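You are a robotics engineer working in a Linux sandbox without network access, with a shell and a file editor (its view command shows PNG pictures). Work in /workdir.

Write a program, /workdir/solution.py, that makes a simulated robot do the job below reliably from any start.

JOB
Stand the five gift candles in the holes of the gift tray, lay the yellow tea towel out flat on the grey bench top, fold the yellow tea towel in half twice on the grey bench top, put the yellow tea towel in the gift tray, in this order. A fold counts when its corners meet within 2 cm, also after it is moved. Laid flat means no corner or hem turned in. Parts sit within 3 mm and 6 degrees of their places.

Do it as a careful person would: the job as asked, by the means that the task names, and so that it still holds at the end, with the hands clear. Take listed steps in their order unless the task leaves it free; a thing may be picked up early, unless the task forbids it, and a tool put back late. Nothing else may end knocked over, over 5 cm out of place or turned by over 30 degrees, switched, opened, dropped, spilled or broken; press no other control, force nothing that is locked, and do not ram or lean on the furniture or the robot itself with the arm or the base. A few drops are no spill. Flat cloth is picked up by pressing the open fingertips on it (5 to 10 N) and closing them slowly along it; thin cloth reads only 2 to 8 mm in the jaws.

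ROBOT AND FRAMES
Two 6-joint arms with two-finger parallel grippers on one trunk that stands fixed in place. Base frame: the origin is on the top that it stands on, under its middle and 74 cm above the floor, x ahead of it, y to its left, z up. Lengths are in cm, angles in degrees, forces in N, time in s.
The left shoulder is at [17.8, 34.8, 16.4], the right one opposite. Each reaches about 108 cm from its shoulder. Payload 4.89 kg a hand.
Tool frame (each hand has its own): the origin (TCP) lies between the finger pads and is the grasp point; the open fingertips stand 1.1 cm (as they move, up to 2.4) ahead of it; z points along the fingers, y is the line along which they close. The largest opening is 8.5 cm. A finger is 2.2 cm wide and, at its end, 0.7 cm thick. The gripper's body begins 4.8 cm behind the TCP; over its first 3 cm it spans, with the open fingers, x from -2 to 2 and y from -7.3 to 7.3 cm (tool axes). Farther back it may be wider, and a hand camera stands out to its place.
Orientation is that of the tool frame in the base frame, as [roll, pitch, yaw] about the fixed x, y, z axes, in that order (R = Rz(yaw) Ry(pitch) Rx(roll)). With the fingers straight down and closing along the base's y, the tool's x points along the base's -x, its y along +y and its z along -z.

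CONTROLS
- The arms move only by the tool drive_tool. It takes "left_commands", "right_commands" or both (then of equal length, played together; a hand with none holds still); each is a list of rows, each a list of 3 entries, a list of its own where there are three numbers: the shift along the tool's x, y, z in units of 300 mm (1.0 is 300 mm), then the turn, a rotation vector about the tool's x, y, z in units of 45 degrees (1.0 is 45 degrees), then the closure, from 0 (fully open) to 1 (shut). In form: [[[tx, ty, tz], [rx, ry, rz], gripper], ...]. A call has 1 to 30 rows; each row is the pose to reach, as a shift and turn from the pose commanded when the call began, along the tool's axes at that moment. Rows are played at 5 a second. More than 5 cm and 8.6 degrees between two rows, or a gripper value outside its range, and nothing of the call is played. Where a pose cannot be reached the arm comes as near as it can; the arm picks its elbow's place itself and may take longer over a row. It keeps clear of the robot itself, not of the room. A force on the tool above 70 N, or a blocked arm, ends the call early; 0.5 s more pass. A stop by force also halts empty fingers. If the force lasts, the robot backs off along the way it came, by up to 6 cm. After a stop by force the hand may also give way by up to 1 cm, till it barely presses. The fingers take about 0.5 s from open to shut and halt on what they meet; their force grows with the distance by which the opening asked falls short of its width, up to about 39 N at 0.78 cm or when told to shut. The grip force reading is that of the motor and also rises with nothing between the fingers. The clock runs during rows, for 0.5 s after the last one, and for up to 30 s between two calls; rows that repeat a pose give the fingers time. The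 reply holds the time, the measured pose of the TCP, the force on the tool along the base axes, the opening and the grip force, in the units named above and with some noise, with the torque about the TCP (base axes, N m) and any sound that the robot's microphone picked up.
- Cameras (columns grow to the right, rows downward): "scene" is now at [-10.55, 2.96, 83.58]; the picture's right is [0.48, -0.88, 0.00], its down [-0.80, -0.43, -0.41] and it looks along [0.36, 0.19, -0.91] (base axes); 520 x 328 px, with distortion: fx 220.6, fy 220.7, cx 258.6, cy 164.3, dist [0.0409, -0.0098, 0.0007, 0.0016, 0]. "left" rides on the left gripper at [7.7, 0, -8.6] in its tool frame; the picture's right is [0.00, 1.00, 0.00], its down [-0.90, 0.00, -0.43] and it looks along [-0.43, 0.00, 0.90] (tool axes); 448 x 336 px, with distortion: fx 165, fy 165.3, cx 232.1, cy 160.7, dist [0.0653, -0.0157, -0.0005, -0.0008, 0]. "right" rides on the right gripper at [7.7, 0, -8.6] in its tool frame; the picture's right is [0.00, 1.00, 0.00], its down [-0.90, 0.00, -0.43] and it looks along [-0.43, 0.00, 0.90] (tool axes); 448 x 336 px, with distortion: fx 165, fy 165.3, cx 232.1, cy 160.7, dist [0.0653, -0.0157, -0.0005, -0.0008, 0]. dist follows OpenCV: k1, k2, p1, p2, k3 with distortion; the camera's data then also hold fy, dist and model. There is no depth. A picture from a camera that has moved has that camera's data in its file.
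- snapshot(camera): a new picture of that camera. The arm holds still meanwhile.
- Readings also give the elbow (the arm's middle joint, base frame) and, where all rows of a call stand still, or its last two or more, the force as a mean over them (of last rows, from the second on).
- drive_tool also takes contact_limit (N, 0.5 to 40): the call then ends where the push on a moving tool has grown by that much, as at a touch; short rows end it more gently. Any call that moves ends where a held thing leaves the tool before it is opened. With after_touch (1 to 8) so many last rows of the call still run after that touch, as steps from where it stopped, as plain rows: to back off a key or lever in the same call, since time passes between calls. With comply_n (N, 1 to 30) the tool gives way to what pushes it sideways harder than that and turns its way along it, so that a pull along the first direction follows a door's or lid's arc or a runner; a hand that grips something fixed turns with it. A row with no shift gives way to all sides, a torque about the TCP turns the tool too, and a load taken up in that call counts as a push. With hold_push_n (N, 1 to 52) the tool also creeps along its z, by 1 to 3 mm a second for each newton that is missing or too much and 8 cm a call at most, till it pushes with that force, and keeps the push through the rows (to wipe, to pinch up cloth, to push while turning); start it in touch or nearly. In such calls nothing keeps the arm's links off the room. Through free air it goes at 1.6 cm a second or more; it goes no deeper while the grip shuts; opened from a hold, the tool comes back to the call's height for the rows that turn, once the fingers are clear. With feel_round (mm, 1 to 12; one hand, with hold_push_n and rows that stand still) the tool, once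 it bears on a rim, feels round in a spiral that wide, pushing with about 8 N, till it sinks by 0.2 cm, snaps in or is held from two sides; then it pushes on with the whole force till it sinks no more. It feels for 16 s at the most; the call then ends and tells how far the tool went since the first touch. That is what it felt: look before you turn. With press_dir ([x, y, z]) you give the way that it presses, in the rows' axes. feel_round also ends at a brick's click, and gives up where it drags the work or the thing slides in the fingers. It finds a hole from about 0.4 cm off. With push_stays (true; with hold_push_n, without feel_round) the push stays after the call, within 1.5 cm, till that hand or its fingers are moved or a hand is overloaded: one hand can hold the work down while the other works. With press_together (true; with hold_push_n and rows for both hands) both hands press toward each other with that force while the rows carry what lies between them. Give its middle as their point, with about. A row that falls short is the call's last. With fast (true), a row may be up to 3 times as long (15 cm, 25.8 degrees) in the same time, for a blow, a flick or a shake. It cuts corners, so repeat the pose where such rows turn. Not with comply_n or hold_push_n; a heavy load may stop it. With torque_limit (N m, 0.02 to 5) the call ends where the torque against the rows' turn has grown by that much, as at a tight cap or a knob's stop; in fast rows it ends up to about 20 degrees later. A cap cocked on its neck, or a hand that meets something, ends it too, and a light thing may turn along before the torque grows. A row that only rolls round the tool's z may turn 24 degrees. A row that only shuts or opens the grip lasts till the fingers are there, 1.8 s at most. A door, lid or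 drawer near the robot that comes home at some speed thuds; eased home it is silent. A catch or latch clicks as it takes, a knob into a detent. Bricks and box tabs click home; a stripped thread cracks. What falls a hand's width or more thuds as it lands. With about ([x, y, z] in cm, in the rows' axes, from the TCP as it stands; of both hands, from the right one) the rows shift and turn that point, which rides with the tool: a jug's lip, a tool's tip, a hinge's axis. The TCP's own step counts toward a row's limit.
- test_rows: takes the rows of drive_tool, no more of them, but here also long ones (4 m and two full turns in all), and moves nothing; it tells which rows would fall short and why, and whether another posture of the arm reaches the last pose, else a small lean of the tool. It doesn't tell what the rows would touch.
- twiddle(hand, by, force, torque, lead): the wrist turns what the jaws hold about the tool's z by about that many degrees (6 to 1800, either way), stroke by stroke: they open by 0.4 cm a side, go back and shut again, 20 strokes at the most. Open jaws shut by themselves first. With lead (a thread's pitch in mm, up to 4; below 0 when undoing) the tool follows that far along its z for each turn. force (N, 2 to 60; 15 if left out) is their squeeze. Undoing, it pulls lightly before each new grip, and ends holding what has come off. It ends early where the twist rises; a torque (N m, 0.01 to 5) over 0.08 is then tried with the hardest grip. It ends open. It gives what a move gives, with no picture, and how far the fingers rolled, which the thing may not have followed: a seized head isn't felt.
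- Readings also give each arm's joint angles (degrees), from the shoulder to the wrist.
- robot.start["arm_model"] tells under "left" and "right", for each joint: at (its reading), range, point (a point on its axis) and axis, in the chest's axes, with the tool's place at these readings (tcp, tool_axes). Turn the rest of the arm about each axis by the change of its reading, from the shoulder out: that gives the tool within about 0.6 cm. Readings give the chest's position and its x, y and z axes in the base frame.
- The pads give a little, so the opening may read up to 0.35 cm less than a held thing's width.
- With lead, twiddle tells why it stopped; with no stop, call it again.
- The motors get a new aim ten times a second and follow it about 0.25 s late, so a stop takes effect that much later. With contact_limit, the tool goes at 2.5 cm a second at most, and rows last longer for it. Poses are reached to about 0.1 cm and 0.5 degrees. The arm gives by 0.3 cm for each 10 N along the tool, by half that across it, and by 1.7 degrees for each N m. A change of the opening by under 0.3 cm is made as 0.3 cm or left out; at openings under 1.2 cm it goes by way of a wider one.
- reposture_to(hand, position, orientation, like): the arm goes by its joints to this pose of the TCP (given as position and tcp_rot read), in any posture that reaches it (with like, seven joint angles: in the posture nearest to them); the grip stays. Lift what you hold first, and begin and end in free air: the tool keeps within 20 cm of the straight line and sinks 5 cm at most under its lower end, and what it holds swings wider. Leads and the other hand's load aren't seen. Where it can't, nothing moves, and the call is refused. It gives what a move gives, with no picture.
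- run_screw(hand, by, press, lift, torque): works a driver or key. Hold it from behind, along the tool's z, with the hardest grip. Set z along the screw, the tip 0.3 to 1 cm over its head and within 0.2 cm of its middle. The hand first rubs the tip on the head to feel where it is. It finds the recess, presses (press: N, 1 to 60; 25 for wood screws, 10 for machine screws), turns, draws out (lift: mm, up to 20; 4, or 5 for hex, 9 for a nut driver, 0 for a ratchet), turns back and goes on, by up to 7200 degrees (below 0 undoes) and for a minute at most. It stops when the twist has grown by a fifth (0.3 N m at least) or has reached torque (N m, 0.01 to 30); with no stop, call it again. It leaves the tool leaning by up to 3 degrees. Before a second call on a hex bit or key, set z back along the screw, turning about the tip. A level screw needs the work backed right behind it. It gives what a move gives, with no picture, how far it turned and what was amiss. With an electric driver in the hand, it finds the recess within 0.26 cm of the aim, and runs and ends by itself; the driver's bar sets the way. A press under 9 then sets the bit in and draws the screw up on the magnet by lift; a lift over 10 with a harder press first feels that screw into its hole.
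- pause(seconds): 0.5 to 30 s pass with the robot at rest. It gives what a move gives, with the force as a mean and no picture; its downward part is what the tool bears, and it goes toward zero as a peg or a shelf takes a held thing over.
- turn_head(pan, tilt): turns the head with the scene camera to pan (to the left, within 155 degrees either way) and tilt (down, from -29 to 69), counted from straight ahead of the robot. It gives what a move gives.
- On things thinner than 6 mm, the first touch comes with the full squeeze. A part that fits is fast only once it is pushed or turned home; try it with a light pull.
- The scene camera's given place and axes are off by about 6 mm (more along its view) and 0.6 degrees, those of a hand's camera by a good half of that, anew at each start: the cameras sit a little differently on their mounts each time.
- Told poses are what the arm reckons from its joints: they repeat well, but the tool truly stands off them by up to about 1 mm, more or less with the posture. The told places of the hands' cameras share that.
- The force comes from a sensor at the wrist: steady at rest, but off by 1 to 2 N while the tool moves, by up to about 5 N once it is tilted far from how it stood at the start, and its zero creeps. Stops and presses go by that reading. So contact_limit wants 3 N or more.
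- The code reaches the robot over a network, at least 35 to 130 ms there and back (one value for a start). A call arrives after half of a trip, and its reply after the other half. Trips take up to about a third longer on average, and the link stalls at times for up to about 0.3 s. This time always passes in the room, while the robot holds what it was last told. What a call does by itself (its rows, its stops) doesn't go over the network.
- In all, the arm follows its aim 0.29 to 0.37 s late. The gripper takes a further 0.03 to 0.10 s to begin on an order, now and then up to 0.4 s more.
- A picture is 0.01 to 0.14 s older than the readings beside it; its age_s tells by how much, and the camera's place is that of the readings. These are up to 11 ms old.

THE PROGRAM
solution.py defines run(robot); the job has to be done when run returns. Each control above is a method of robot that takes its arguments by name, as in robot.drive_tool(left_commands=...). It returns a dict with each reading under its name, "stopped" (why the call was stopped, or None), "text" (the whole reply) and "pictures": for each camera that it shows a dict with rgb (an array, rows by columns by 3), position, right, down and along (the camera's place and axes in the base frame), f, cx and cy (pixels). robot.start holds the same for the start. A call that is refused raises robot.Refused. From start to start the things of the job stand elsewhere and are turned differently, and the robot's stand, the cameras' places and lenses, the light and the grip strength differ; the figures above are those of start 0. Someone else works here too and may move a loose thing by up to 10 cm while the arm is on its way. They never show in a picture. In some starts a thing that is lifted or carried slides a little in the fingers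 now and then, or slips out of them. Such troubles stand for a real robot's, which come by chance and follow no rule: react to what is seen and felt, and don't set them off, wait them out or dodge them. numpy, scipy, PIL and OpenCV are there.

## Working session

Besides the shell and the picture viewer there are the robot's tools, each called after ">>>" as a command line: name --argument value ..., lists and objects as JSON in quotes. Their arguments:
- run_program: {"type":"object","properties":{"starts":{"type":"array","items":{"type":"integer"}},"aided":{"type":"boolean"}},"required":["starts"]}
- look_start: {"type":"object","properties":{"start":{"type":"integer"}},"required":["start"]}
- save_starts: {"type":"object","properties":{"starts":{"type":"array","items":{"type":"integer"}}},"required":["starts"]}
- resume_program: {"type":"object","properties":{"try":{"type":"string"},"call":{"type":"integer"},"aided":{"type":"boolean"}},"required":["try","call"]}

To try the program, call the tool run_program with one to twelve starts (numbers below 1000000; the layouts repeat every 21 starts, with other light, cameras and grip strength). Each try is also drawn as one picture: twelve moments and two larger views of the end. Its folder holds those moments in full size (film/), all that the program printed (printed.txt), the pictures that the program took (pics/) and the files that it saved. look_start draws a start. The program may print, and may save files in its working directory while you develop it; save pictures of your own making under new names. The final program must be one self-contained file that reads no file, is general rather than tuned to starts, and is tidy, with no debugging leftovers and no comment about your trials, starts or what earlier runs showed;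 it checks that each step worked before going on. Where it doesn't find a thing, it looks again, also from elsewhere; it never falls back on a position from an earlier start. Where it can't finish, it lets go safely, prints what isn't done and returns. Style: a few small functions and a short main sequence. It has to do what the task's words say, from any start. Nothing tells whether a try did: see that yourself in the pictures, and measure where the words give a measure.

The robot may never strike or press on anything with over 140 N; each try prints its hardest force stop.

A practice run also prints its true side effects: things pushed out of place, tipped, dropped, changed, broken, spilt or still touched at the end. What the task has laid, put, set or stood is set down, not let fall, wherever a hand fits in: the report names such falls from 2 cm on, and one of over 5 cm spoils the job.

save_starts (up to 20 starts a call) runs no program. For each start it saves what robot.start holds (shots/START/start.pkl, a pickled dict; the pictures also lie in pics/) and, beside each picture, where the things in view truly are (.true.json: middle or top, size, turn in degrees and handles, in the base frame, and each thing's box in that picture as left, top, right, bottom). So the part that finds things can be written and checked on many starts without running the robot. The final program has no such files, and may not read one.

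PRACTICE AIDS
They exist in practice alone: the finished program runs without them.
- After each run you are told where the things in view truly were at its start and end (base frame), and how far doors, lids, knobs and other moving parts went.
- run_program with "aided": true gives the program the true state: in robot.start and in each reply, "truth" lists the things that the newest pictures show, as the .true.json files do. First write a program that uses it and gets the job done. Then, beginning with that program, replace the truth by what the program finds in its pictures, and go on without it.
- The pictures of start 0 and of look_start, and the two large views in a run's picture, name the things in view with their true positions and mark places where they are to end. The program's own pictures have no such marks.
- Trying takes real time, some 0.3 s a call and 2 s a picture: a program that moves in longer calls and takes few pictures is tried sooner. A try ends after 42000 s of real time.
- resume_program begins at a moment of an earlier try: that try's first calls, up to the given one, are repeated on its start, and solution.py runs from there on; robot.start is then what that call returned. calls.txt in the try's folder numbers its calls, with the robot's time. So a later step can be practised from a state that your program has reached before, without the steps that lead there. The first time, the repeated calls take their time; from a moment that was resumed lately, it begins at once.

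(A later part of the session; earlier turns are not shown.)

```bash
cd /workdir; cat src/c_tray.py src/d_candle.py src/d_room.py
```

```text
# ---------------------------------------------------------------- seeing the tray

TRAY_HALF, TRAY_HEIGHT, TRAY_FLOOR = np.array([15.0, 16.0]), 3.0, 0.5
FLOOR_MIDDLE, FLOOR_HALF = np.array([-2.9, 0.0]), np.array([11.5, 15.4])
HOLE_RADIUS = 2.05
HOLES = np.array([[11.5, 6.2 * k, 2.0] for k in range(-2, 3)])    # rims, in the tray's own frame
RING = np.insert(heading(np.arange(0, 360, 10)).T, 2, 0, axis=1)


class Tray:
    def __init__(self, middle, yaw):
        self.middle, self.yaw = np.array(middle[:2], float), yaw
        self.axes = Rotation.from_euler("z", yaw, degrees=True).as_matrix()
        self.holes = self.points(HOLES)

    def points(self, local):
        return np.asarray(local, float) @ self.axes.T + np.r_[self.middle, 0]

    def box(self, middle=0.0, half=TRAY_HALF):
        """Points on the tray's bottom and top, or on a part of them."""
        return self.points(list(itertools.product(*np.linspace(middle - half, middle + half, 9).T, (0, TRAY_HEIGHT))))

    def is_at(self, other, within=2.0):
        return norm(self.box() - other.box(), axis=1).max() < within

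    def distance(self, points):
        """How far points are beside the tray."""
        return norm(np.maximum(abs((points[..., :2] - self.middle) @ self.axes[:2, :2]) - TRAY_HALF, 0), axis=-1)

    def clearance(self, points):
        """How far points are from the tray's floor, strip and walls."""
        local = (points[..., :2] - self.middle) @ self.axes[:2, :2]
        to_strip = np.maximum(FLOOR_MIDDLE[0] + FLOOR_HALF[0] - local[..., 0], points[..., 2] - HOLES[0, 2])
        to_walls = np.maximum((TRAY_HALF - 0.6 - abs(local)).min(-1), points[..., 2] - TRAY_HEIGHT)
        return np.maximum(np.minimum.reduce([points[..., 2] - TRAY_FLOOR, to_strip, to_walls]), self.distance(points))


def find_hole(picture, guess):
    """The middle of a hole's rim near the guess, and whether it is plain to see."""
    for step in (0.3, 0.08, 0.02):
        places = guess + step * np.array(list(itertools.product(range(-4, 5), range(-4, 5), [0])))
        inside, outside = (sample(picture["rgb"], project(picture, places[:, None] + (HOLE_RADIUS + more) * RING)) + 1
                           for more in (-0.2, 0.2))
        red = np.median(outside, axis=1, keepdims=True)
        unlike = np.minimum(norm(np.array([inside, outside]) - red, axis=-1) / norm(red, axis=-1), 0.4).mean(-1)
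        best = np.argmax(unlike[0] - unlike[1])
        guess = places[best]
    return guess, unlike[0, best] - unlike[1, best] > 0.05 and redness(red[best, 0]) > 0.25


def redness(rgb):
    return np.log(rgb + 6) @ [1, -2, 1]


def outline_contrast(picture, tray, band):
    """How much more like wood the picture is just inside the tray's outline than just outside it."""
    normals = np.repeat([[1, 0], [-1, 0], [0, 1], [0, -1]], 25, axis=0)
    edge = TRAY_HALF * (normals + normals[:, ::-1] * np.tile(np.linspace(-0.96, 0.96, 25), 4)[:, None])
    eye = (picture["position"][:2] - tray.middle) @ tray.axes[:2, :2]
    heights = TRAY_HEIGHT * (np.sum((eye - edge) * normals, 1) < 0)
    points = tray.points([np.c_[edge + more * normals, heights] for more in (-band, band)])
    inside, outside = np.log(sample(picture["rgb"], project(picture, points)) + 6) @ [2, 0, -1]
    return np.tanh(inside - outside).mean()


def find_tray(picture):
    """The tray: roughly from its red strip, then from its outline."""
    view = TopView(picture, HOLES[0, 2])
    red = (redness(view.rgb) > 0.4) & (view.rgb[..., 0] > 1.5 * view.rgb[..., 1]) & (abs(view.xy[..., 1] - 20) < 50)
    labels, count = ndimage.label(cv2.dilate(red.astype(np.uint8), disc(3 * view.SCALE)))
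    if not count:
        raise Failed("the tray is not in view")
    middle, size, angle = cv2.minAreaRect(view.xy[red & (labels == np.bincount(labels[red]).argmax())].astype(np.float32))
    yaws = angle + (90 if size[0] > size[1] else 0) + np.array([0, 180])
    trays = [Tray(middle - HOLES[0, 0] * heading(yaw), wrap(yaw)) for yaw in yaws]
    picture = dict(picture, rgb=picture["rgb"].astype(np.float32))
    for step in (1, 0.3, 0.1, 0.03):
        trays = [max((Tray(tray.middle + step * np.array(change[:2]), tray.yaw + 2 * step * change[2]) for tray in trays
                      for change in itertools.product(range(-3, 4), repeat=3)),
                     key=lambda tray: outline_contrast(picture, tray, max(step, 0.45)))]
    log("  contrast", round(outline_contrast(picture, trays[0], 1), 2))  # dbg
    if outline_contrast(picture, trays[0], 1) < 0.25:
        raise Failed("the tray is not in view")
    return trays[0]


def fit_holes(tray, pictures, free, mounts=0):
    """The tray, and the errors of so many hand cameras' mounts, that agree best with the free holes seen."""
    seen = [(picture, k, project(picture, place)) for picture in pictures for k in free
            for place, plain in [find_hole(picture, tray.holes[k])] if plain]

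    def unpack(change):
        return Tray(tray.middle + change[:2], tray.yaw + change[2]), dict(zip(HANDS, change[3:].reshape(-1, 6)))

    def misses(change):
        moved, mount = unpack(change)
        pixels = [project(remounted(picture, mount.get(picture["hand"], np.zeros(6))), moved.holes[k]) - pixel
                  for picture, k, pixel in seen]
        return np.concatenate([change[:3], change[3:] / 0.3, np.ravel(pixels) / 0.3])

    return unpack(optimize.least_squares(misses, np.zeros(3 + 6 * mounts), loss="cauchy", f_scale=2).x)


def locate_tray(rig):
    """The tray and the picture that shows it; looks from several places if need be."""
    for xy, height in (((31, 20), 44), ((38, 10), 55), ((26, 28), 55)):
        picture = look_at(rig, "left", xy, height)
        with contextlib.suppress(Failed):
            return find_tray(picture), picture
    raise Failed("the tray can't be found")


def calibrate(rig):
    """Finds how the hand cameras sit on their mounts, from views of the holes."""
    park(rig, "right")
    tray, overview = locate_tray(rig)
    pictures = [overview] + [look_at(rig, "left", tray.holes[2], 30, yaw) for yaw in (0, -70, 60)]
    travel(rig, {"left": pose_at((45, 58), 25)})
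    pictures += [look_at(rig, "right", tray.holes[2], height, yaw) for height, yaw in ((32, -80), (32, -10))]
    pictures.append(look_at(rig, "right", (32, 0), 54))
    park(rig, "right")
    rig.mount = fit_holes(tray, pictures, range(len(HOLES)), mounts=2)[1]


# ---------------------------------------------------------------- seeing the candles

CANDLE_RADIUS, CANDLE_HALF = 1.9, 2.6
GLOW = 0.3          # pixels by which a bright edge seems to stand out
RANDOM = np.random.default_rng(0)


class Candle:
    """A candle's middle, its axis toward the wick, and how well the pictures bear that out."""

    def __init__(self, middle, axis, score=0.0):
        self.middle, self.axis, self.score = middle, axis, score
        self.tilt = np.degrees(np.arccos(np.clip(axis[2], -1, 1)))

    def clearance(self, points):
        along = (points - self.middle) @ self.axis
        across = norm(points - self.middle - along[..., None] * self.axis, axis=-1)
        to_wick = np.maximum(across - 1.1, abs(along - CANDLE_HALF) - 1.2)
        return np.minimum(np.maximum(across - CANDLE_RADIUS, abs(along) - CANDLE_HALF), to_wick)

    def tries(self, tried):
        """The holds of the earlier tries at this place."""
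        return [hold for place, hold in tried if norm(place - self.middle) < 2]


def with_wax(picture, tray):
    """Adds layers to the picture: its colours on a log scale, and how like wax each pixel is."""
    logs = np.log(cv2.GaussianBlur(picture["rgb"], (0, 0), 0.6) + 1.0)
    red, green, blue = np.moveaxis(logs - np.log(TopView(picture).bench_colour()), -1, 0)
    yellow = green - blue
    not_bench, not_board = (yellow + 0.5 * green - 0.16) / 0.1, (0.08 - red + green + 0.6 * yellow.clip(0)) / 0.08
    not_yellow, not_green = (0.38 - yellow - 0.25 * green.clip(0)) / 0.1, (logs @ [1, -1, 0] + 0.25) / 0.1
    wax = np.minimum.reduce([not_bench, not_board, not_yellow, not_green])
    in_tray = filled_hull(wax.shape, project(picture, tray.box(FLOOR_MIDDLE, FLOOR_HALF)))
    wood = np.median([0.5, *(red - blue)[in_tray & (green > 0)]])
    wax[in_tray] = ((wood - 0.16 - red + blue) / 0.14)[in_tray]
    return dict(picture, layers=np.dstack([logs, np.clip(0.5 + wax, 0, 1)]).astype(np.float32))


def candle_edges(eye, middles, axes, grow):
    """For each cylinder, points on its outline as seen from the eye, then on the near rim of its visible end."""
    radius, half = CANDLE_RADIUS + grow, CANDLE_HALF + grow
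    ahead = np.sum((eye - middles) * axes, -1, keepdims=True)
    across = eye - middles - ahead * axes
    tangent = np.arccos(np.minimum(radius / norm(across, axis=-1, keepdims=True), 1))
    spread, ones = np.linspace(-0.9, 0.9, 10), np.ones((len(middles), 10))
    near_arc, far_arc = tangent * spread, np.pi + (np.pi - tangent) * spread
    angle = np.hstack([tangent * ones, -tangent * ones, near_arc, np.where(abs(ahead) > half, far_arc, near_arc), near_arc])
    along = np.sign(ahead) * np.hstack([half * spread * ones] * 2 + [-half * ones, half * ones, (CANDLE_HALF - grow) * ones])
    around = np.cos(angle)[..., None] * unit(across)[:, None] + np.sin(angle)[..., None] * np.cross(axes, unit(across))[:, None]
    return middles[:, None] + along[..., None] * axes[:, None] + radius * around


def candle_scores(picture, middles, axes, band=1.2):
    eye = picture["position"]
    inside, outside = (sample(picture["layers"], project(picture, candle_edges(eye, middles, axes, grow)))
                       for grow in np.add(GLOW, (-band, band)) * norm(middles[0] - eye) / picture["f"])
    step = np.tanh(norm((inside - outside)[..., :3], axis=-1) / 0.8) * (0.3 + 0.7 * inside[..., 3])
    return (step.mean(1) + (inside - outside)[:, :40, 3].mean(1)) / 2


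def refine(pictures, place, floor, axis, turn):
    """The cylinder near the place whose edges agree best with the pictures; its axis is varied by `turn`."""
    tries = np.r_[place, axis] + RANDOM.normal(size=(400, 6)) * np.r_[0.7, 0.7, 0.7, turn]
    for band in (3.5, 3, 2.5, 2, 1.7, 1.4, 1.4, 1.4):
        tries[:, 3:] = unit(tries[:, 3:])
        tries[:, 2] = tries[:, 2].clip(floor + CANDLE_HALF * abs(tries[:, 5]) + CANDLE_RADIUS * norm(tries[:, 3:5], axis=1))
        scores = np.mean([candle_scores(picture, tries[:, :3], tries[:, 3:], band) for picture in pictures], axis=0)
        best = tries[np.argsort(-scores)[:16]]
        best[:, 3:] *= np.sign(best[:, 3:] @ best[0, 3:])[:, None]
        tries = best.repeat(9, 0) + RANDOM.multivariate_normal(np.zeros(6), 0.7 * np.cov(best.T), 144)
    return Candle(best[:5, :3].mean(0), unit(best[:5, 3:].mean(0)), scores.max())


def fit_candle(pictures, tray, place):
    """The candle near the place: upright, lying or, if that fits clearly better, leaning."""
    in_tray = tray.distance(place) == 0
    fits = [refine(pictures, place, TRAY_FLOOR * in_tray, axis, turn) for axis, turn in ((UP, (0, 0, 0)), (0 * UP, (1, 1, 0)))]
    for plain in fits[:2]:
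        fits.append(refine(pictures, plain.middle, TRAY_FLOOR * in_tray, plain.axis, (0.6, 0.6, 0.6)))
        fits[-1].score -= 0.13 if 7 < fits[-1].tilt < 80 or 100 < fits[-1].tilt < 173 else 1
    FITS[:] = fits  # dbg
    best = max(fits, key=lambda candle: candle.score)
    return Candle(best.middle, best.axis, best.score * (1.5 if in_tray else 1))    # its sides hardly show against wood


def wick_evidence(picture, middle, axis):
    """How plainly a short thin line stands out from this end of the candle."""
    sight = unit(picture["position"] - middle - CANDLE_HALF * axis)
    lines = middle + (CANDLE_HALF + np.linspace(0.3, 1.9, 17))[:, None, None] * axis
    shade = sample(picture["layers"][..., 1], project(picture, lines + np.outer(np.linspace(-0.5, 0.5, 11), unit(np.cross(sight, axis)))))
    wick, beyond = (np.sqrt(np.max(np.median(part[:, 3:-3] - part[:, :-6], 0) * np.median(part[:, 3:-3] - part[:, 6:], 0)).clip(0))
                    for part in (shade[:6], shade[-6:]))
    return max(wick - beyond, 0) * (-0.3 < sight @ axis < 0.87)


def wick_up(pictures, candle):
    """The candle with its axis toward the wick."""
    ends = [sum(wick_evidence(picture, candle.middle, axis) for picture in pictures) + 0.1 * axis[2]
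            for axis in (candle.axis, -candle.axis)]
    WICK[:] = sorted(ends)  # dbg
    return Candle(candle.middle, candle.axis * (1 if ends[0] > ends[1] else -1), candle.score)


def is_filled(pictures, hole):
    """Whether at least two pictures show a candle's top right above this hole."""
    top = np.r_[hole[:2], TRAY_FLOOR + 2 * CANDLE_HALF] + 1.3 * RING[None]
    return sum(np.quantile(sample(picture["layers"][..., 3], project(picture, top)), 0.25) > 0.4 for picture in pictures) > 1


def standing_in_tray(place):
    return Candle(np.r_[place[:2], TRAY_FLOOR + CANDLE_HALF], UP)


def find_loose(pictures, tray, seated, tried):
    """The candles other than the seated ones."""
    grid = np.moveaxis(np.mgrid[4:BENCH_FRONT:0.5, -15:70:0.5, 2:3.6:0.75], 0, -1).reshape(-1, 510, 3)
    waxy = np.sort([sample(cv2.GaussianBlur(picture["layers"][..., 3], (0, 0), 3), project(picture, grid))
                    for picture in pictures], axis=0)[-2:].prod(0)
    candles = []
    for _ in range(30):
        if waxy.max() < 0.1:
            break
        seed = grid.reshape(-1, 3)[waxy.argmax()]
        candle = fit_candle(pictures, tray, seed)
        waxy[(norm(grid - seed, axis=-1) < 2.5) | (candle.clearance(grid) < 1.6)] = 0
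        if min(tray.clearance(candle.middle), candle.middle[2]) > 1.3 and candle.score > 0.35:
            candles.append(candle)
    loose = []
    for candle in sorted(candles, key=lambda candle: 0.1 * len(candle.tries(tried)) - candle.score):
        if all(norm(candle.middle - other.middle) > 3.2 for other in seated + loose):
            loose.append(candle)
    log("  scores", np.array([c.score for c in loose[:7]]))  # dbg
    return loose[:len(HOLES) - len(seated)]


# ---------------------------------------------------------------- making room for the towel

def slide_tray(rig, goal):
    """Takes the tray by a wall and slides it to the goal; gives where it then stands."""
    for _ in range(4):
        tray = locate_tray(rig)[0]
        turn = wrap(goal.yaw - tray.yaw)
        log("tray", rig.robot.n, tray.middle, round(tray.yaw, 1), [(t["centre"], t["yaw"]) for t in truth(rig, "gift tray")])  # dbg
        if tray.is_at(goal, 1):
            return tray
        ways = [[pose_at(place.points([x, y, 0]), 3.7, wrap(tray.yaw + across, 180) + more) for place, more in ((tray, 0), (goal, turn))]
                for x, y, across in ((-14.7, 0, 90), (-1, 15.7, 0), (-1, -15.7, 0))]
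        start, end = max(ways, key=lambda way: way[0][1] + 20 * min(1, *(rig.margin("left", at_height(pose, z))
                                                                        for pose in way for z in (3.7, 10))))
        travel(rig, {"left": at_height(start, 7)}, 2.6)
        if not rig.move({"left": start}, step=0.5, contact_limit=6):
            rig.move({"left": start}, 0, least=3)
            rig.move({"left": end}, step=0.8, least=abs(turn) / 3 + 1)
            rig.grip(["left"], 2.6)
    raise Failed("the tray does not slide to its place")


def out_of_lane(tray):
    """The nearest place where the tray stands square and leaves room for the spread towel."""
    yaw = round(tray.yaw / 90) * 90
    return Tray((np.clip(tray.middle[0] + 3, 34, 37), 20 if yaw % 180 else 21), yaw)
```

```bash
cd /workdir; cat src/d_handle.py src/x6.py src/x7.py mkr.py lq.sh lg.py sv.py ed.py
```

```text
# ---------------------------------------------------------------- moving the candles

GRASP_OPENING, RELEASE_OPENING = 6.2, 5.2
# A hold is the slant of the fingers to the candle's axis, and how far from its middle toward the wick they close.
HOLDS = [*itertools.product((0, 15, -15), [1.1]), *itertools.product((30, -30, 45, -45, 53, -53), [1.5]),
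         *itertools.product((70, -70, 90, -90, 115, -115, 135, -135), (0, 1.4, -1.4))]


def hand_points(opening):
    """Points on the gripper and its camera, in the tool's frame, as it closes from this opening on a candle."""
    fingers = [(x, side * (width / 2 + out), finger_reach(width) - back)
               for width in np.linspace(2 * CANDLE_RADIUS, opening, 3) for side in (-1, 1) for x in (-1.1, 0, 1.1)
               for out, back in ((0, 0), (0.8, 0), (1, 1.8), (1.7, 3.6), (3.1, 5.1))]
    sections = [(0, 2, 2, -4.8), (0, 2.2, 7, -7), (0, 3.8, 3, -8.3), (0, 3.8, 3, -10), (0, 4.5, 4, -14),
                (7.7, 1.5, 1, -8.4), (8.3, 2, 4, -9.8)]
    return np.array(fingers + [(x + side * thick, y, z) for x, thick, wide, z in sections
                               for side in (-1, 1) for y in np.linspace(-wide, wide, wide + 2)])


def backed_off(pose):
    return shifted(pose, 7 * unit(UP - tool_axes(pose)[:, 2]))


def best_pose(rig, candle, hold, obstacles, opening):
    """The best pose that gives this hold on a candle, and how good it is."""
    level = unit(np.cross(candle.axis + (1e-3, 0, 0), UP))
    easy_yaw = bearing(candle.middle - rig.base["left"]) + 25
    hand = hand_points(opening)
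    options = [(-np.inf, None)]
    for across in Rotation.from_rotvec(np.outer(range(0, 360, 12), candle.axis), degrees=True).apply(level):
        along = -heading(hold[0]) @ [candle.axis, np.cross(across, candle.axis)]
        if along[2] > -0.55:
            continue
        axes = np.array([np.cross(across, along), across, along]).T
        pose = pose_from(candle.middle + hold[1] * candle.axis - 1.5 * along, axes, easy_yaw)
        points = pose[:3] + hand @ axes.T
        clear = min([points[:, 2].min()] + [thing.clearance(points).min() for thing in obstacles])
        room = min(rig.margin("left", pose), rig.margin("left", backed_off(pose))) if clear > 0.1 else 0
        if room > 0.2 and abs(pose[5] - easy_yaw) < 155:
            crowding = np.max(np.minimum(abs(points[:, 1] - 30) - 29, 13 - points[:, 2])).clip(0)
            ease = min(clear, 0.8) + min(room, 3) / 3 - 0.15 * crowding - 2 * abs(across[2]) - 2 * along[2]
            options.append((ease - abs(pose[5] - easy_yaw) / 500, pose))
    return max(options, key=lambda option: option[0])


def best_setting(rig, tray, filled, hold, others, into_hole=True):
    """Where a candle in this hold is best put: in a hole, else upright or else lying on the tray's floor."""
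    spots = [tray.points([*FLOOR_MIDDLE, 0])[:2] + shift for shift in ((3, 0), (-3, -4), (-3, 4))]
    candles = others + [standing_in_tray(hole) for hole in tray.holes[filled]]
    if abs(hold[0]) > 60:
        goals = [(-6, Candle(np.r_[xy, TRAY_FLOOR + CANDLE_RADIUS], np.r_[heading(way), 0])) for xy in spots for way in (0, 50)]
    else:
        goals = [(-3, standing_in_tray(xy)) for xy in spots] + [(0, standing_in_tray(xy)) for xy in tray.holes if into_hole]
    options = [(-np.inf, None, None)]
    for worth, goal in goals:
        if all(other.clearance(goal.middle) > CANDLE_HALF + 0.5 for other in candles):
            ease, pose = best_pose(rig, goal, hold, [tray, *candles], RELEASE_OPENING)
            options.append((worth + ease, pose, goal))
    return max(options, key=lambda option: option[0])


def plan_grasp(rig, tray, filled, loose, choice, tried):
    """The candle of the choice to move next, its hold and the pose for it; earlier tries count against them."""
    settings = {hold: best_setting(rig, tray, filled, hold, [c for c in loose if c not in choice])[0] for hold in HOLDS}
    obstacles = [tray, *loose, *map(standing_in_tray, tray.holes[filled])]
    options = [(-np.inf, choice[len(tried) % len(choice)], None, None)]
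    for candle, hold in itertools.product(choice, HOLDS):
        ease, pose = best_pose(rig, candle, hold, [thing for thing in obstacles if thing is not candle], GRASP_OPENING)
        doubt = sum(1 + (hold == earlier) for place, earlier in tried if norm(place - candle.middle) < 2)
        options.append((ease + settings[hold] - doubt + 20 * min(candle.score, 0.65), candle, hold, pose))
    return max(options, key=lambda option: option[0])[1:]


def survey_candles(rig, tried):
    """The tray, which of its holes are filled, and the other candles."""
    tray, overview = locate_tray(rig)
    pictures = [overview, look_at(rig, "left", (24, 46), 44, -80), look_at(rig, "left", (34, 44), 47)]
    pictures = [with_wax(picture, tray) for picture in pictures]
    filled = np.array([is_filled(pictures, hole) for hole in tray.holes])
    if not filled.all():
        tray = fit_holes(tray, [overview, look_at(rig, "left", tray.holes[~filled].mean(0), 30)], np.flatnonzero(~filled))[0]
    log("# survey", rig.robot.n, rig.state["time"], tray.middle, round(tray.yaw, 1), filled * 1); keep(rig, pictures)  # dbg
    return tray, filled, find_loose(pictures, tray, [standing_in_tray(hole) for hole in tray.holes[filled]], tried)


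def inspect(rig, tray, candle):
    """The candle as seen from close by."""
    pictures = [with_wax(look_at(rig, "left", np.clip(candle.middle[:2], (17, -5), 56) + shift, 26), tray)
                for shift in ((-5, -8), (-5, 8), (6, 0))]
    seen = wick_up(pictures, fit_candle(pictures, tray, candle.middle))
    log_candle(rig, "inspect", candle, seen); keep(rig, pictures)  # dbg
    if seen.score < 0.42:
        raise Failed("the candle is not where it seemed to be")
    return seen


def check_held(rig):
    if abs(rig.width("left") - 2 * CANDLE_RADIUS) > 0.3:
        raise Failed("the candle is not in the fingers")


def pick_candle(rig, tray, candle, pose):
    travel(rig, {"left": backed_off(pose)}, GRASP_OPENING)
    score = candle_scores(with_wax(rig.picture("left"), tray), candle.middle[None], candle.axis[None], 4)[0]
    log("  still there", round(score, 2))  # dbg
    if score < 0.2 * candle.score:
        raise Failed("the candle has been moved")
    if rig.move({"left": pose}, step=0.5, contact_limit=8):
        raise Failed("the way to the candle is blocked")
    rig.move({"left": pose}, 0, least=4, settle=1)
    check_held(rig)
    rig.move({"left": backed_off(pose)}, step=1.5)
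    check_held(rig)


def lower_candle(rig, pose):
    """Lowers the candle till it bears, and feels for the hole if that is on its rim. True if it got down."""
    travel(rig, {"left": shifted(pose, 6.5 * UP)})
    check_held(rig)
    rig.picture("left"); log_candle(rig, "held", Candle(GOAL[0].middle + (rig.pose("left") - pose)[:3], GOAL[0].axis)); pose = shifted(pose, test_offset())  # dbg
    if not rig.move({"left": shifted(pose, 2.2 * UP)}, step=0.5, contact_limit=5):
        rig.move({"left": shifted(pose, -1.5 * UP)}, step=0.15, contact_limit=4)
    log("  above", round(rig.pose("left")[2] - pose[2], 2), rig.wrench("left")[0])  # dbg
    for search in ({}, {"feel_round": 6}):
        if 0.85 < rig.pose("left")[2] - pose[2] < 2.6:
            rig.move({"left": rig.pose("left")}, least=12, hold_push_n=6, press_dir=(-UP @ tool_axes(pose)).tolist(), **search)
            log("  felt", round(rig.pose("left")[2] - pose[2], 2))  # dbg
    return rig.pose("left")[2] - pose[2] < 0.85


def set_candle(rig, tray, filled, hold, others):
    """Puts the candle in a hole; if it won't go in, also after a new look at the tray, on the tray's floor."""
    for into_hole in (True, True, False):
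        _, pose, goal = best_setting(rig, tray, filled, hold, others, into_hole)
        if pose is not None: GOAL[:] = [goal]; log("  goal", goal.middle, pose[3:])  # dbg
        if pose is not None and lower_candle(rig, pose):
            rig.move({"left": rig.pose("left")}, RELEASE_OPENING, settle=1)
            rig.move({"left": backed_off(rig.pose("left"))}, step=1.5)
            return
        if into_hole:
            tray = locate_tray(rig)[0]
    raise Failed("the candle does not get down")


def roll_clear(rig, tray, candle):
    """Rolls a candle that the fingers can't get round away from the tray's wall."""
    way = 2 * unit(tray.middle - candle.middle[:2]) * (-1 if tray.distance(candle.middle) else 1)
    pose = rig.stance("left", pose_at(candle.middle[:2] - way / 2, candle.middle[2] + 7, wrap(bearing(way), 180)))
    travel(rig, {"left": shifted(pose, -finger_reach(0) * tool_axes(pose)[:2, 2])}, 0)
    rig.move({"left": shifted(rig.pose("left"), -4 * UP)}, step=0.15, contact_limit=3)
    rig.move({"left": shifted(rig.pose("left"), np.r_[2 * way, -0.1])}, step=0.2, settle=3)
    rig.move({"left": shifted(rig.pose("left"), 4 * UP)}, step=0.5)


def stand_candles(rig):
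    tried = []
    for _ in range(18):
        tray, filled, loose = survey_candles(rig, tried)
        if filled.all():
            return tray
        try:
            if not loose:
                continue
            candle = plan_grasp(rig, tray, filled, loose, loose, tried)[0]
            tried.append((candle.middle, None))
            loose.remove(candle)
            candle = inspect(rig, tray, candle)
            _, hold, pose = plan_grasp(rig, tray, filled, loose, [candle], tried)
            log("  hold", hold, candle.middle, pose)  # dbg
            if hold:
                tried[-1] = candle.middle, hold
                pick_candle(rig, tray, candle, pose)
                set_candle(rig, tray, filled, hold, loose)
            elif len(candle.tries(tried)) > 1:
                roll_clear(rig, tray, candle)
        except Failed as trouble:
            log("TROUBLE", trouble)  # dbg
            if rig.opening["left"] == 0 and rig.width("left") > 1:
                rig.move({"left": at_height(rig.pose("left"), 2)}, step=0.5, contact_limit=5)
            rig.grip(["left"], GRASP_OPENING)
            rig.move({"left": backed_off(rig.pose("left"))}, step=1.5)
    raise Failed("not all candles stand in their holes")
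def finish(rig, tray, stage=0):
    if stage <= 0: spread_towel(rig, tray); log('STAGE flat', rig.robot.n)
    if stage <= 1: fold(rig, tray, TOWEL_LENGTH); log('STAGE fold1', rig.robot.n)
    if stage <= 2:
        towel = survey_towel(rig, tray); towel.misfit(TOWEL_LENGTH / 2, TOWEL_WIDTH)
        turn_folded(rig, towel)
    if stage <= 3: fold(rig, tray, TOWEL_WIDTH); log('STAGE fold2', rig.robot.n)
    survey_towel(rig, tray).misfit(TOWEL_WIDTH / 2, TOWEL_LENGTH / 2)
    put_in_tray(rig, tray)
    park(rig, 'left', 'right'); p = look_at(rig, 'left', tray.middle, 40); log_towel(rig, 'STAGE tray')
    dump('tray_survey', TopView(p, 1).rgb[360:40:-1, 640:290:-1])
def run(robot):
    rig = make_rig(robot)
    try:
        calibrate(rig); log('mount', {h: m.round(3).tolist() for h, m in rig.mount.items()})
        home = locate_tray(rig)[0]
        finish(rig, slide_tray(rig, out_of_lane(home)))
        slide_tray(rig, home)
    except Failed as e:
        log('FAILED', e); rig.picture('right'); log_towel(rig, 'end')
def run(robot):
    rig = make_rig(robot); p = rig.picture('left')
    rig.mount = {h: np.array(m) for h, m in {(232.1, 160.7): {'left': [0.192, 0.041, 0.106, -0.037, 0.107, -0.073], 'right': [0.183, 0.027, -0.385, 0.019, 0.04, 0.031]}}[round(p['cx'], 1), round(p['cy'], 1)].items()}; log('mount', {h: m.tolist() for h, m in rig.mount.items()})
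    try:
        finish(rig, find_tray(look_at(rig, "right", (32, LANE), 54)), 1)
    except Failed as e:
        log('FAILED', e); rig.picture('right'); log_towel(rig, 'end')
"""Builds a resume experiment: mkr.py stage run..."""
import sys,json,glob,os
M={}
for r in sys.argv[2:]:
    f=json.load(open(sorted(glob.glob(f'runs/{r}/pics/*left.json'))[0]))
    M[round(f['cx'],1),round(f['cy'],1)]=eval([l for l in open(f'runs/{r}/log.txt') if l.startswith('mount')][0][6:])
open('src/x7.py','w').write(f'''def run(robot):
    rig = make_rig(robot); p = rig.picture('left')
    rig.mount = {{h: np.array(m) for h, m in {M}[round(p['cx'], 1), round(p['cy'], 1)].items()}}; log('mount', {{h: m.tolist() for h, m in rig.mount.items()}})
    try:
        finish(rig, find_tray(look_at(rig, "right", (32, LANE), 54)), {sys.argv[1]})
    except Failed as e:
        log('FAILED', e); rig.picture('right'); log_towel(rig, 'end')
''')
os.system('./mk.sh a_core dbg b_vision c_tray d_candle d_handle d_room e_towel f_main x6 x7')
#!/bin/bash
for r in "$@"; do echo "== $r"; grep -v '^   \. \|^   ! ' runs/$r/log.txt | sed 's/ real [0-9]*//; s/, /,/g' | cut -c1-190; done
import sys,re
f=sys.argv[1]; a=int(sys.argv[2]) if len(sys.argv)>2 else 0; b=int(sys.argv[3]) if len(sys.argv)>3 else 9999
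n=0
for l in open(f'runs/{f}/log.txt'):
    m=re.match(r'   \. (\d+) t=(\S+) (\w+) \[(.*?)\] F \[(.*?)\] w (\S+) (\S+)',l)
    if m:
        n=int(m[1]); p=[float(x) for x in m[4].split()]
        l=f"{n} {float(m[2]):.0f}s {m[3][0]} {p[0]:.1f},{p[1]:.1f},{p[2]:.2f} {p[3]:.0f},{p[4]:.0f},{p[5]:.0f} F{m[5].replace(' ','')} w{m[6]} {m[7]}\n"
    if a<=n<=b and not l.startswith('   ! '): print(l[:220].strip())
import sys,glob
from mont import mont
f=[x for r in sys.argv[3:] for x in sorted(glob.glob(f'runs/{r}' if r.endswith('png') else f'runs/{r}/d0*.png'))]
mont(f,'v/a.png',int(sys.argv[1]),float(sys.argv[2]),[x.split('start')[1][:-4] for x in f])
def sub(p,*pairs):
    p='/workdir/src/'+p+'.py'; s=open(p).read()
    for a,b in zip(pairs[::2],pairs[1::2]):
        assert a in s,(p,a); s=s.replace(a,b)
    open(p,'w').write(s)
def between(p,a,b,new):
    p='/workdir/src/'+p+'.py'; s=open(p).read(); i=s.index(a); j=s.index(b,i) if b else len(s); open(p,'w').write(s[:i]+new+s[j:])
```

```bash
cd /workdir; for s in 31 43 50; do echo "=== $s"; awk '/STAGE candles/{f=1} f' runs/036_start$s/log.txt | grep -v "^   \. " | grep -v "^# \|area" | cut -c1-170 | head -50; done
```

```text
=== 31
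STAGE candles 178
  contrast 0.67
tray 180 [26.81 16.48] 11.4 [([26.9, 16.4, 1.5], 12.0)]
  contrast 0.7
tray 187 [34.16 21.  ] 0.5 [([34.0, 21.0, 1.5], 1.0)]
  contrast 0.78
misfit [-26.69 -37.94  -7.08  -9.41] [1.84 3.01 2.91 2.66] -15.2
spread 421 lengthwise 27.2 22.6
pinch right [ 51.54 -18.45   2.54  -0.2    0.1   89.7 ] -> 0.28
pinch left [ 40.1   -2.02   2.66  -0.19   0.05 -15.5 ] -> 1.15
   ! stopped in row 14 (left hand): the force on the to
span 30.5
TROUBLE the towel is not in the fingers
  contrast 0.77
  contrast 0.77
  contrast 0.77
misfit [ -3.46 -10.76 -31.23 -17.21] [1.16 0.78 0.56 1.88] -15.07
spread 432 lengthwise 3.1 45.8
pinch right [ 52.24 -12.28   2.6    0.03  -0.3  184.8 ] -> 0.23
   !! left hand out of reach, approached as far as the arm can: row 10 (row 10: the arm would meet the other arm; short by 2.5 cm and 1.0 degrees)
TROUBLE a pose is out of reach
  contrast 0.77
misfit [-19.82 -20.06 -24.51 -24.71] [2.41 1.42 0.94 0.16] -16.34
spread 325 crosswise 9.8 29.5
pinch right [ 50.66 -14.52   2.59  -0.56  -0.24 103.5 ] -> 0.16
pinch left [38.48 -8.21  2.83 -0.16  0.32 -6.8 ] -> 0.23
   ! stopped in row 28 (left hand): the force on the to
span 37.4
  contrast 0.78
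misfit [-32.14 -16.83   3.13  -3.71] [0.33 0.43 1.45 0.94] -11.18
spread 756 crosswise 37.4 17.2
pinch right [ 48.92 -25.53   2.54  -0.54  -0.02 113.5 ] -> 0.28
pinch left [ 27.02   0.68   2.57   0.06   0.13 -68.1 ] -> 0.28
span 57.9
  contrast 0.78
misfit [-20.79 -26.07  -9.14  -5.29] [2.01 2.   1.39 2.7 ] -13.01
spread 604 crosswise 25.2 28.5
pinch right [ 47.58 -27.93   2.54  -0.31   0.19  92.2 ] -> 0.28
pinch left [ 42.99  -5.86   2.6    0.11   0.2  -92.4 ] -> 0.44
   ! stopped in row 7 (right hand): the force on the to
span 56.3
  contrast 0.78
misfit [-14.7  -19.64 -13.68  -9.52] [1.21 0.9  1.4  0.48] -13.43
spread 568 crosswise 20.6 34.6
pinch right [ 47.47 -27.73   2.56  -0.17   0.15 111.5 ] -> 0.28
pinch left [ 32.47  -9.14   2.71  -0.59   0.12 -11.1 ] -> 0.6
   ! stopped in row 20 (right hand): the force on the t
span 40.3
  contrast 0.77
misfit [-13.13 -16.69 -22.3   -6.8 ] [2.15 0.32 2.19 0.54] -13.09
=== 43
STAGE candles 197
  contrast 0.66
tray 199 [35.45 20.91] -85.5 [([35.4, 21.0, 1.5], -85.0)]
  contrast 0.58
tray 206 [36.93 20.  ] -89.9 [([36.9, 20.0, 1.5], -90.0)]
  contrast 0.76
misfit [-25.28 -39.    -8.33  -8.71] [2.18 1.95 2.93 2.7 ] -15.5
spread 395 crosswise 26.0 24.0
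pinch right [ 51.48  -9.59   2.58  -0.53   0.08 103.6 ] -> 0.62
pinch left [ 46.21  -0.08   2.55  -0.23   0.19 -40.5 ] -> 0.16
   !! stopped in row 9 (right hand): the held thing left the tool; the commanded pose is now the measured one
TROUBLE the towel is not in the fingers
  contrast 0.77
misfit [-19.61 -23.54 -18.49 -17.42] [0.91 1.8  1.35 1.56] -14.32
spread 494 lengthwise 15.8 29.7
pinch right [ 50.16 -17.97   2.73  -0.54   0.02 109.7 ] -> 0.35
   !! left hand out of reach, approached as far as the arm can: row 11 (row 11: the arm would meet the robot's body; short by 0.0 cm and 0.0 degrees)
pinch left [ 43.76 -11.12   2.78  -0.29   1.04  -6.2 ] -> 1.29
   !! right hand out of reach, approached as far as the arm can: row 1 (row 1: the arm would meet the other arm; short by 1.7 cm and 1.0 degrees)
TROUBLE a pose is out of reach
  contrast 0.78
misfit [-31.38 -28.8  -13.99 -11.06] [1.34 1.47 1.68 0.7 ] -15.2
spread 420 crosswise 20.3 17.9
pinch right [ 38.84 -19.85   2.67  -0.53  -0.09 121.3 ] -> 0.27
pinch left [ 36.96  -3.7    2.6   -0.13   0.04 -62.4 ] -> 0.31
   ! stopped in row 24 (left hand): the force on the to
span 36.8
  contrast 0.76
misfit [-22.75 -13.98  -5.95 -11.7 ] [0.56 0.47 1.74 1.22] -11.91
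spread 695 crosswise 28.3 26.5
pinch right [ 46.53 -27.01   2.64  -0.1   -0.2   90.  ] -> 1.05
pinch left [ 38.6   -3.08   2.6   -0.33   0.26 -83.1 ] -> 0.16
   ! stopped in row 12 (left hand): the force on the to
span 33.8
  contrast 0.75
misfit [-15.06 -14.08   6.14   3.49] [0.72 0.99 1.29 1.74] -3.48
spread 1400 crosswise 40.4 34.2
pinch right [ 30.6   -1.1    2.54  -0.16  -0.51 184.5 ] -> 0.23
   !! left hand out of reach, approached as far as the arm can: row 7 (row 7: the arm would meet the other arm; short by 1.9 cm and 0.0 degrees)
TROUBLE a pose is out of reach
  contrast 0.78
  contrast 0.77
misfit [-27.84 -39.35  -0.41  -3.65] [0.96 1.86 1.3  0.51] -14.48
spread 481 lengthwise 33.9 21.5
pinch right [ 45.18 -26.27   2.53  -0.01   0.32  74.1 ] -> 0.2
pinch left [ 30.79  -2.83   2.55  -0.31   0.27 -55.8 ] -> 0.31
   ! stopped in row 8 (right hand): the force on the to
span 31.7
  contrast 0.77
  contrast 0.78
=== 50
STAGE candles 198
  contrast 0.66
tray 200 [32.83 16.39] 13.3 [([32.7, 16.5, 1.5], 13.0)]
  contrast 0.7
tray 207 [35.35 20.95] 1.4 [([35.3, 21.1, 1.5], 1.0)]
  contrast 0.76
misfit [-26.63 -21.41  -6.64 -24.72] [2.25 2.36 1.8  1.56] -15.28
spread 413 lengthwise 27.7 22.7
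pinch right [ 51.37 -19.71   2.58  -0.7   -0.06  94.8 ] -> 0.23
pinch left [ 39.38  -3.     2.67  -0.09   0.05 -28.7 ] -> 0.44
   ! stopped in row 8 (right hand): the force on the to
span 25.4
  contrast 0.76
  contrast 0.76
misfit [-6.5  -1.32 -8.82 -0.98] [0.61 0.49 0.88 0.51] -5.45
spread 1235 lengthwise 25.5 42.8
pinch right [ 47.41  -2.35   2.88  -0.09  -0.11 184.4 ] -> 0.33
   !! margin left -0.9 [  8.38  -1.75   2.57  24.07 -18.07 -37.25]
pinch left [  8.43  -1.82   2.8   23.74 -18.35 -37.18] -> 0.23
   !! margin left -0.3 [  8.43  -1.82   3.4   23.74 -18.35 -37.18]
   ! stopped in row 6 (left hand): the force on the too
span 42.5
  contrast 0.76
misfit [-17.44 -20.42   5.88  -9.93] [1.46 0.8  2.63 1.76] -8.85
spread 951 crosswise 40.2 31.9
pinch right [ 39.93 -36.39   2.6   -0.26   0.36  62.8 ] -> 0.23
pinch left [ 44.39  -1.17   2.65  -0.25   0.26 -78.9 ] -> 0.48
   ! stopped in row 9 (left hand): the force on the too
span 40.9
  contrast 0.77
misfit [-12.66 -15.99  -1.37 -10.82] [0.91 1.05 0.87 1.37] -8.91
spread 946 crosswise 32.9 36.6
pinch right [ 50.96  -4.52   2.67  -0.11   0.09 184.7 ] -> 0.23
pinch left [18.51 -9.43  2.66 -0.63  0.23  6.4 ] -> 0.88
   ! stopped in row 7 (left hand): the force on the too
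span 35.9
  contrast 0.76
  contrast 0.75
misfit [ -7.94 -14.41  -2.46  -9.21] [0.53 0.62 2.03 0.69] -8.14
spread 1011 lengthwise 31.8 41.4
pinch right [ 52.21  -7.11   2.58  -0.37   0.18 168.5 ] -> 0.23
pinch left [15.04 -6.81  2.62 -0.17  0.22 -6.9 ] -> 0.4
   ! stopped in row 8 (left hand): the force on the too
span 41.4
  contrast 0.76
misfit [-14.47 -15.59  -0.02 -11.21] [0.87 1.07 1.28 1.22] -9.32
spread 912 crosswise 34.3 34.8
pinch right [ 48.81  -3.16   2.7   -0.1   -0.01 186.6 ] -> 0.29
pinch left [19.26 -9.96  2.63  0.06  0.22 11.5 ] -> 0.72
   ! stopped in row 6 (left hand): the force on the too
```

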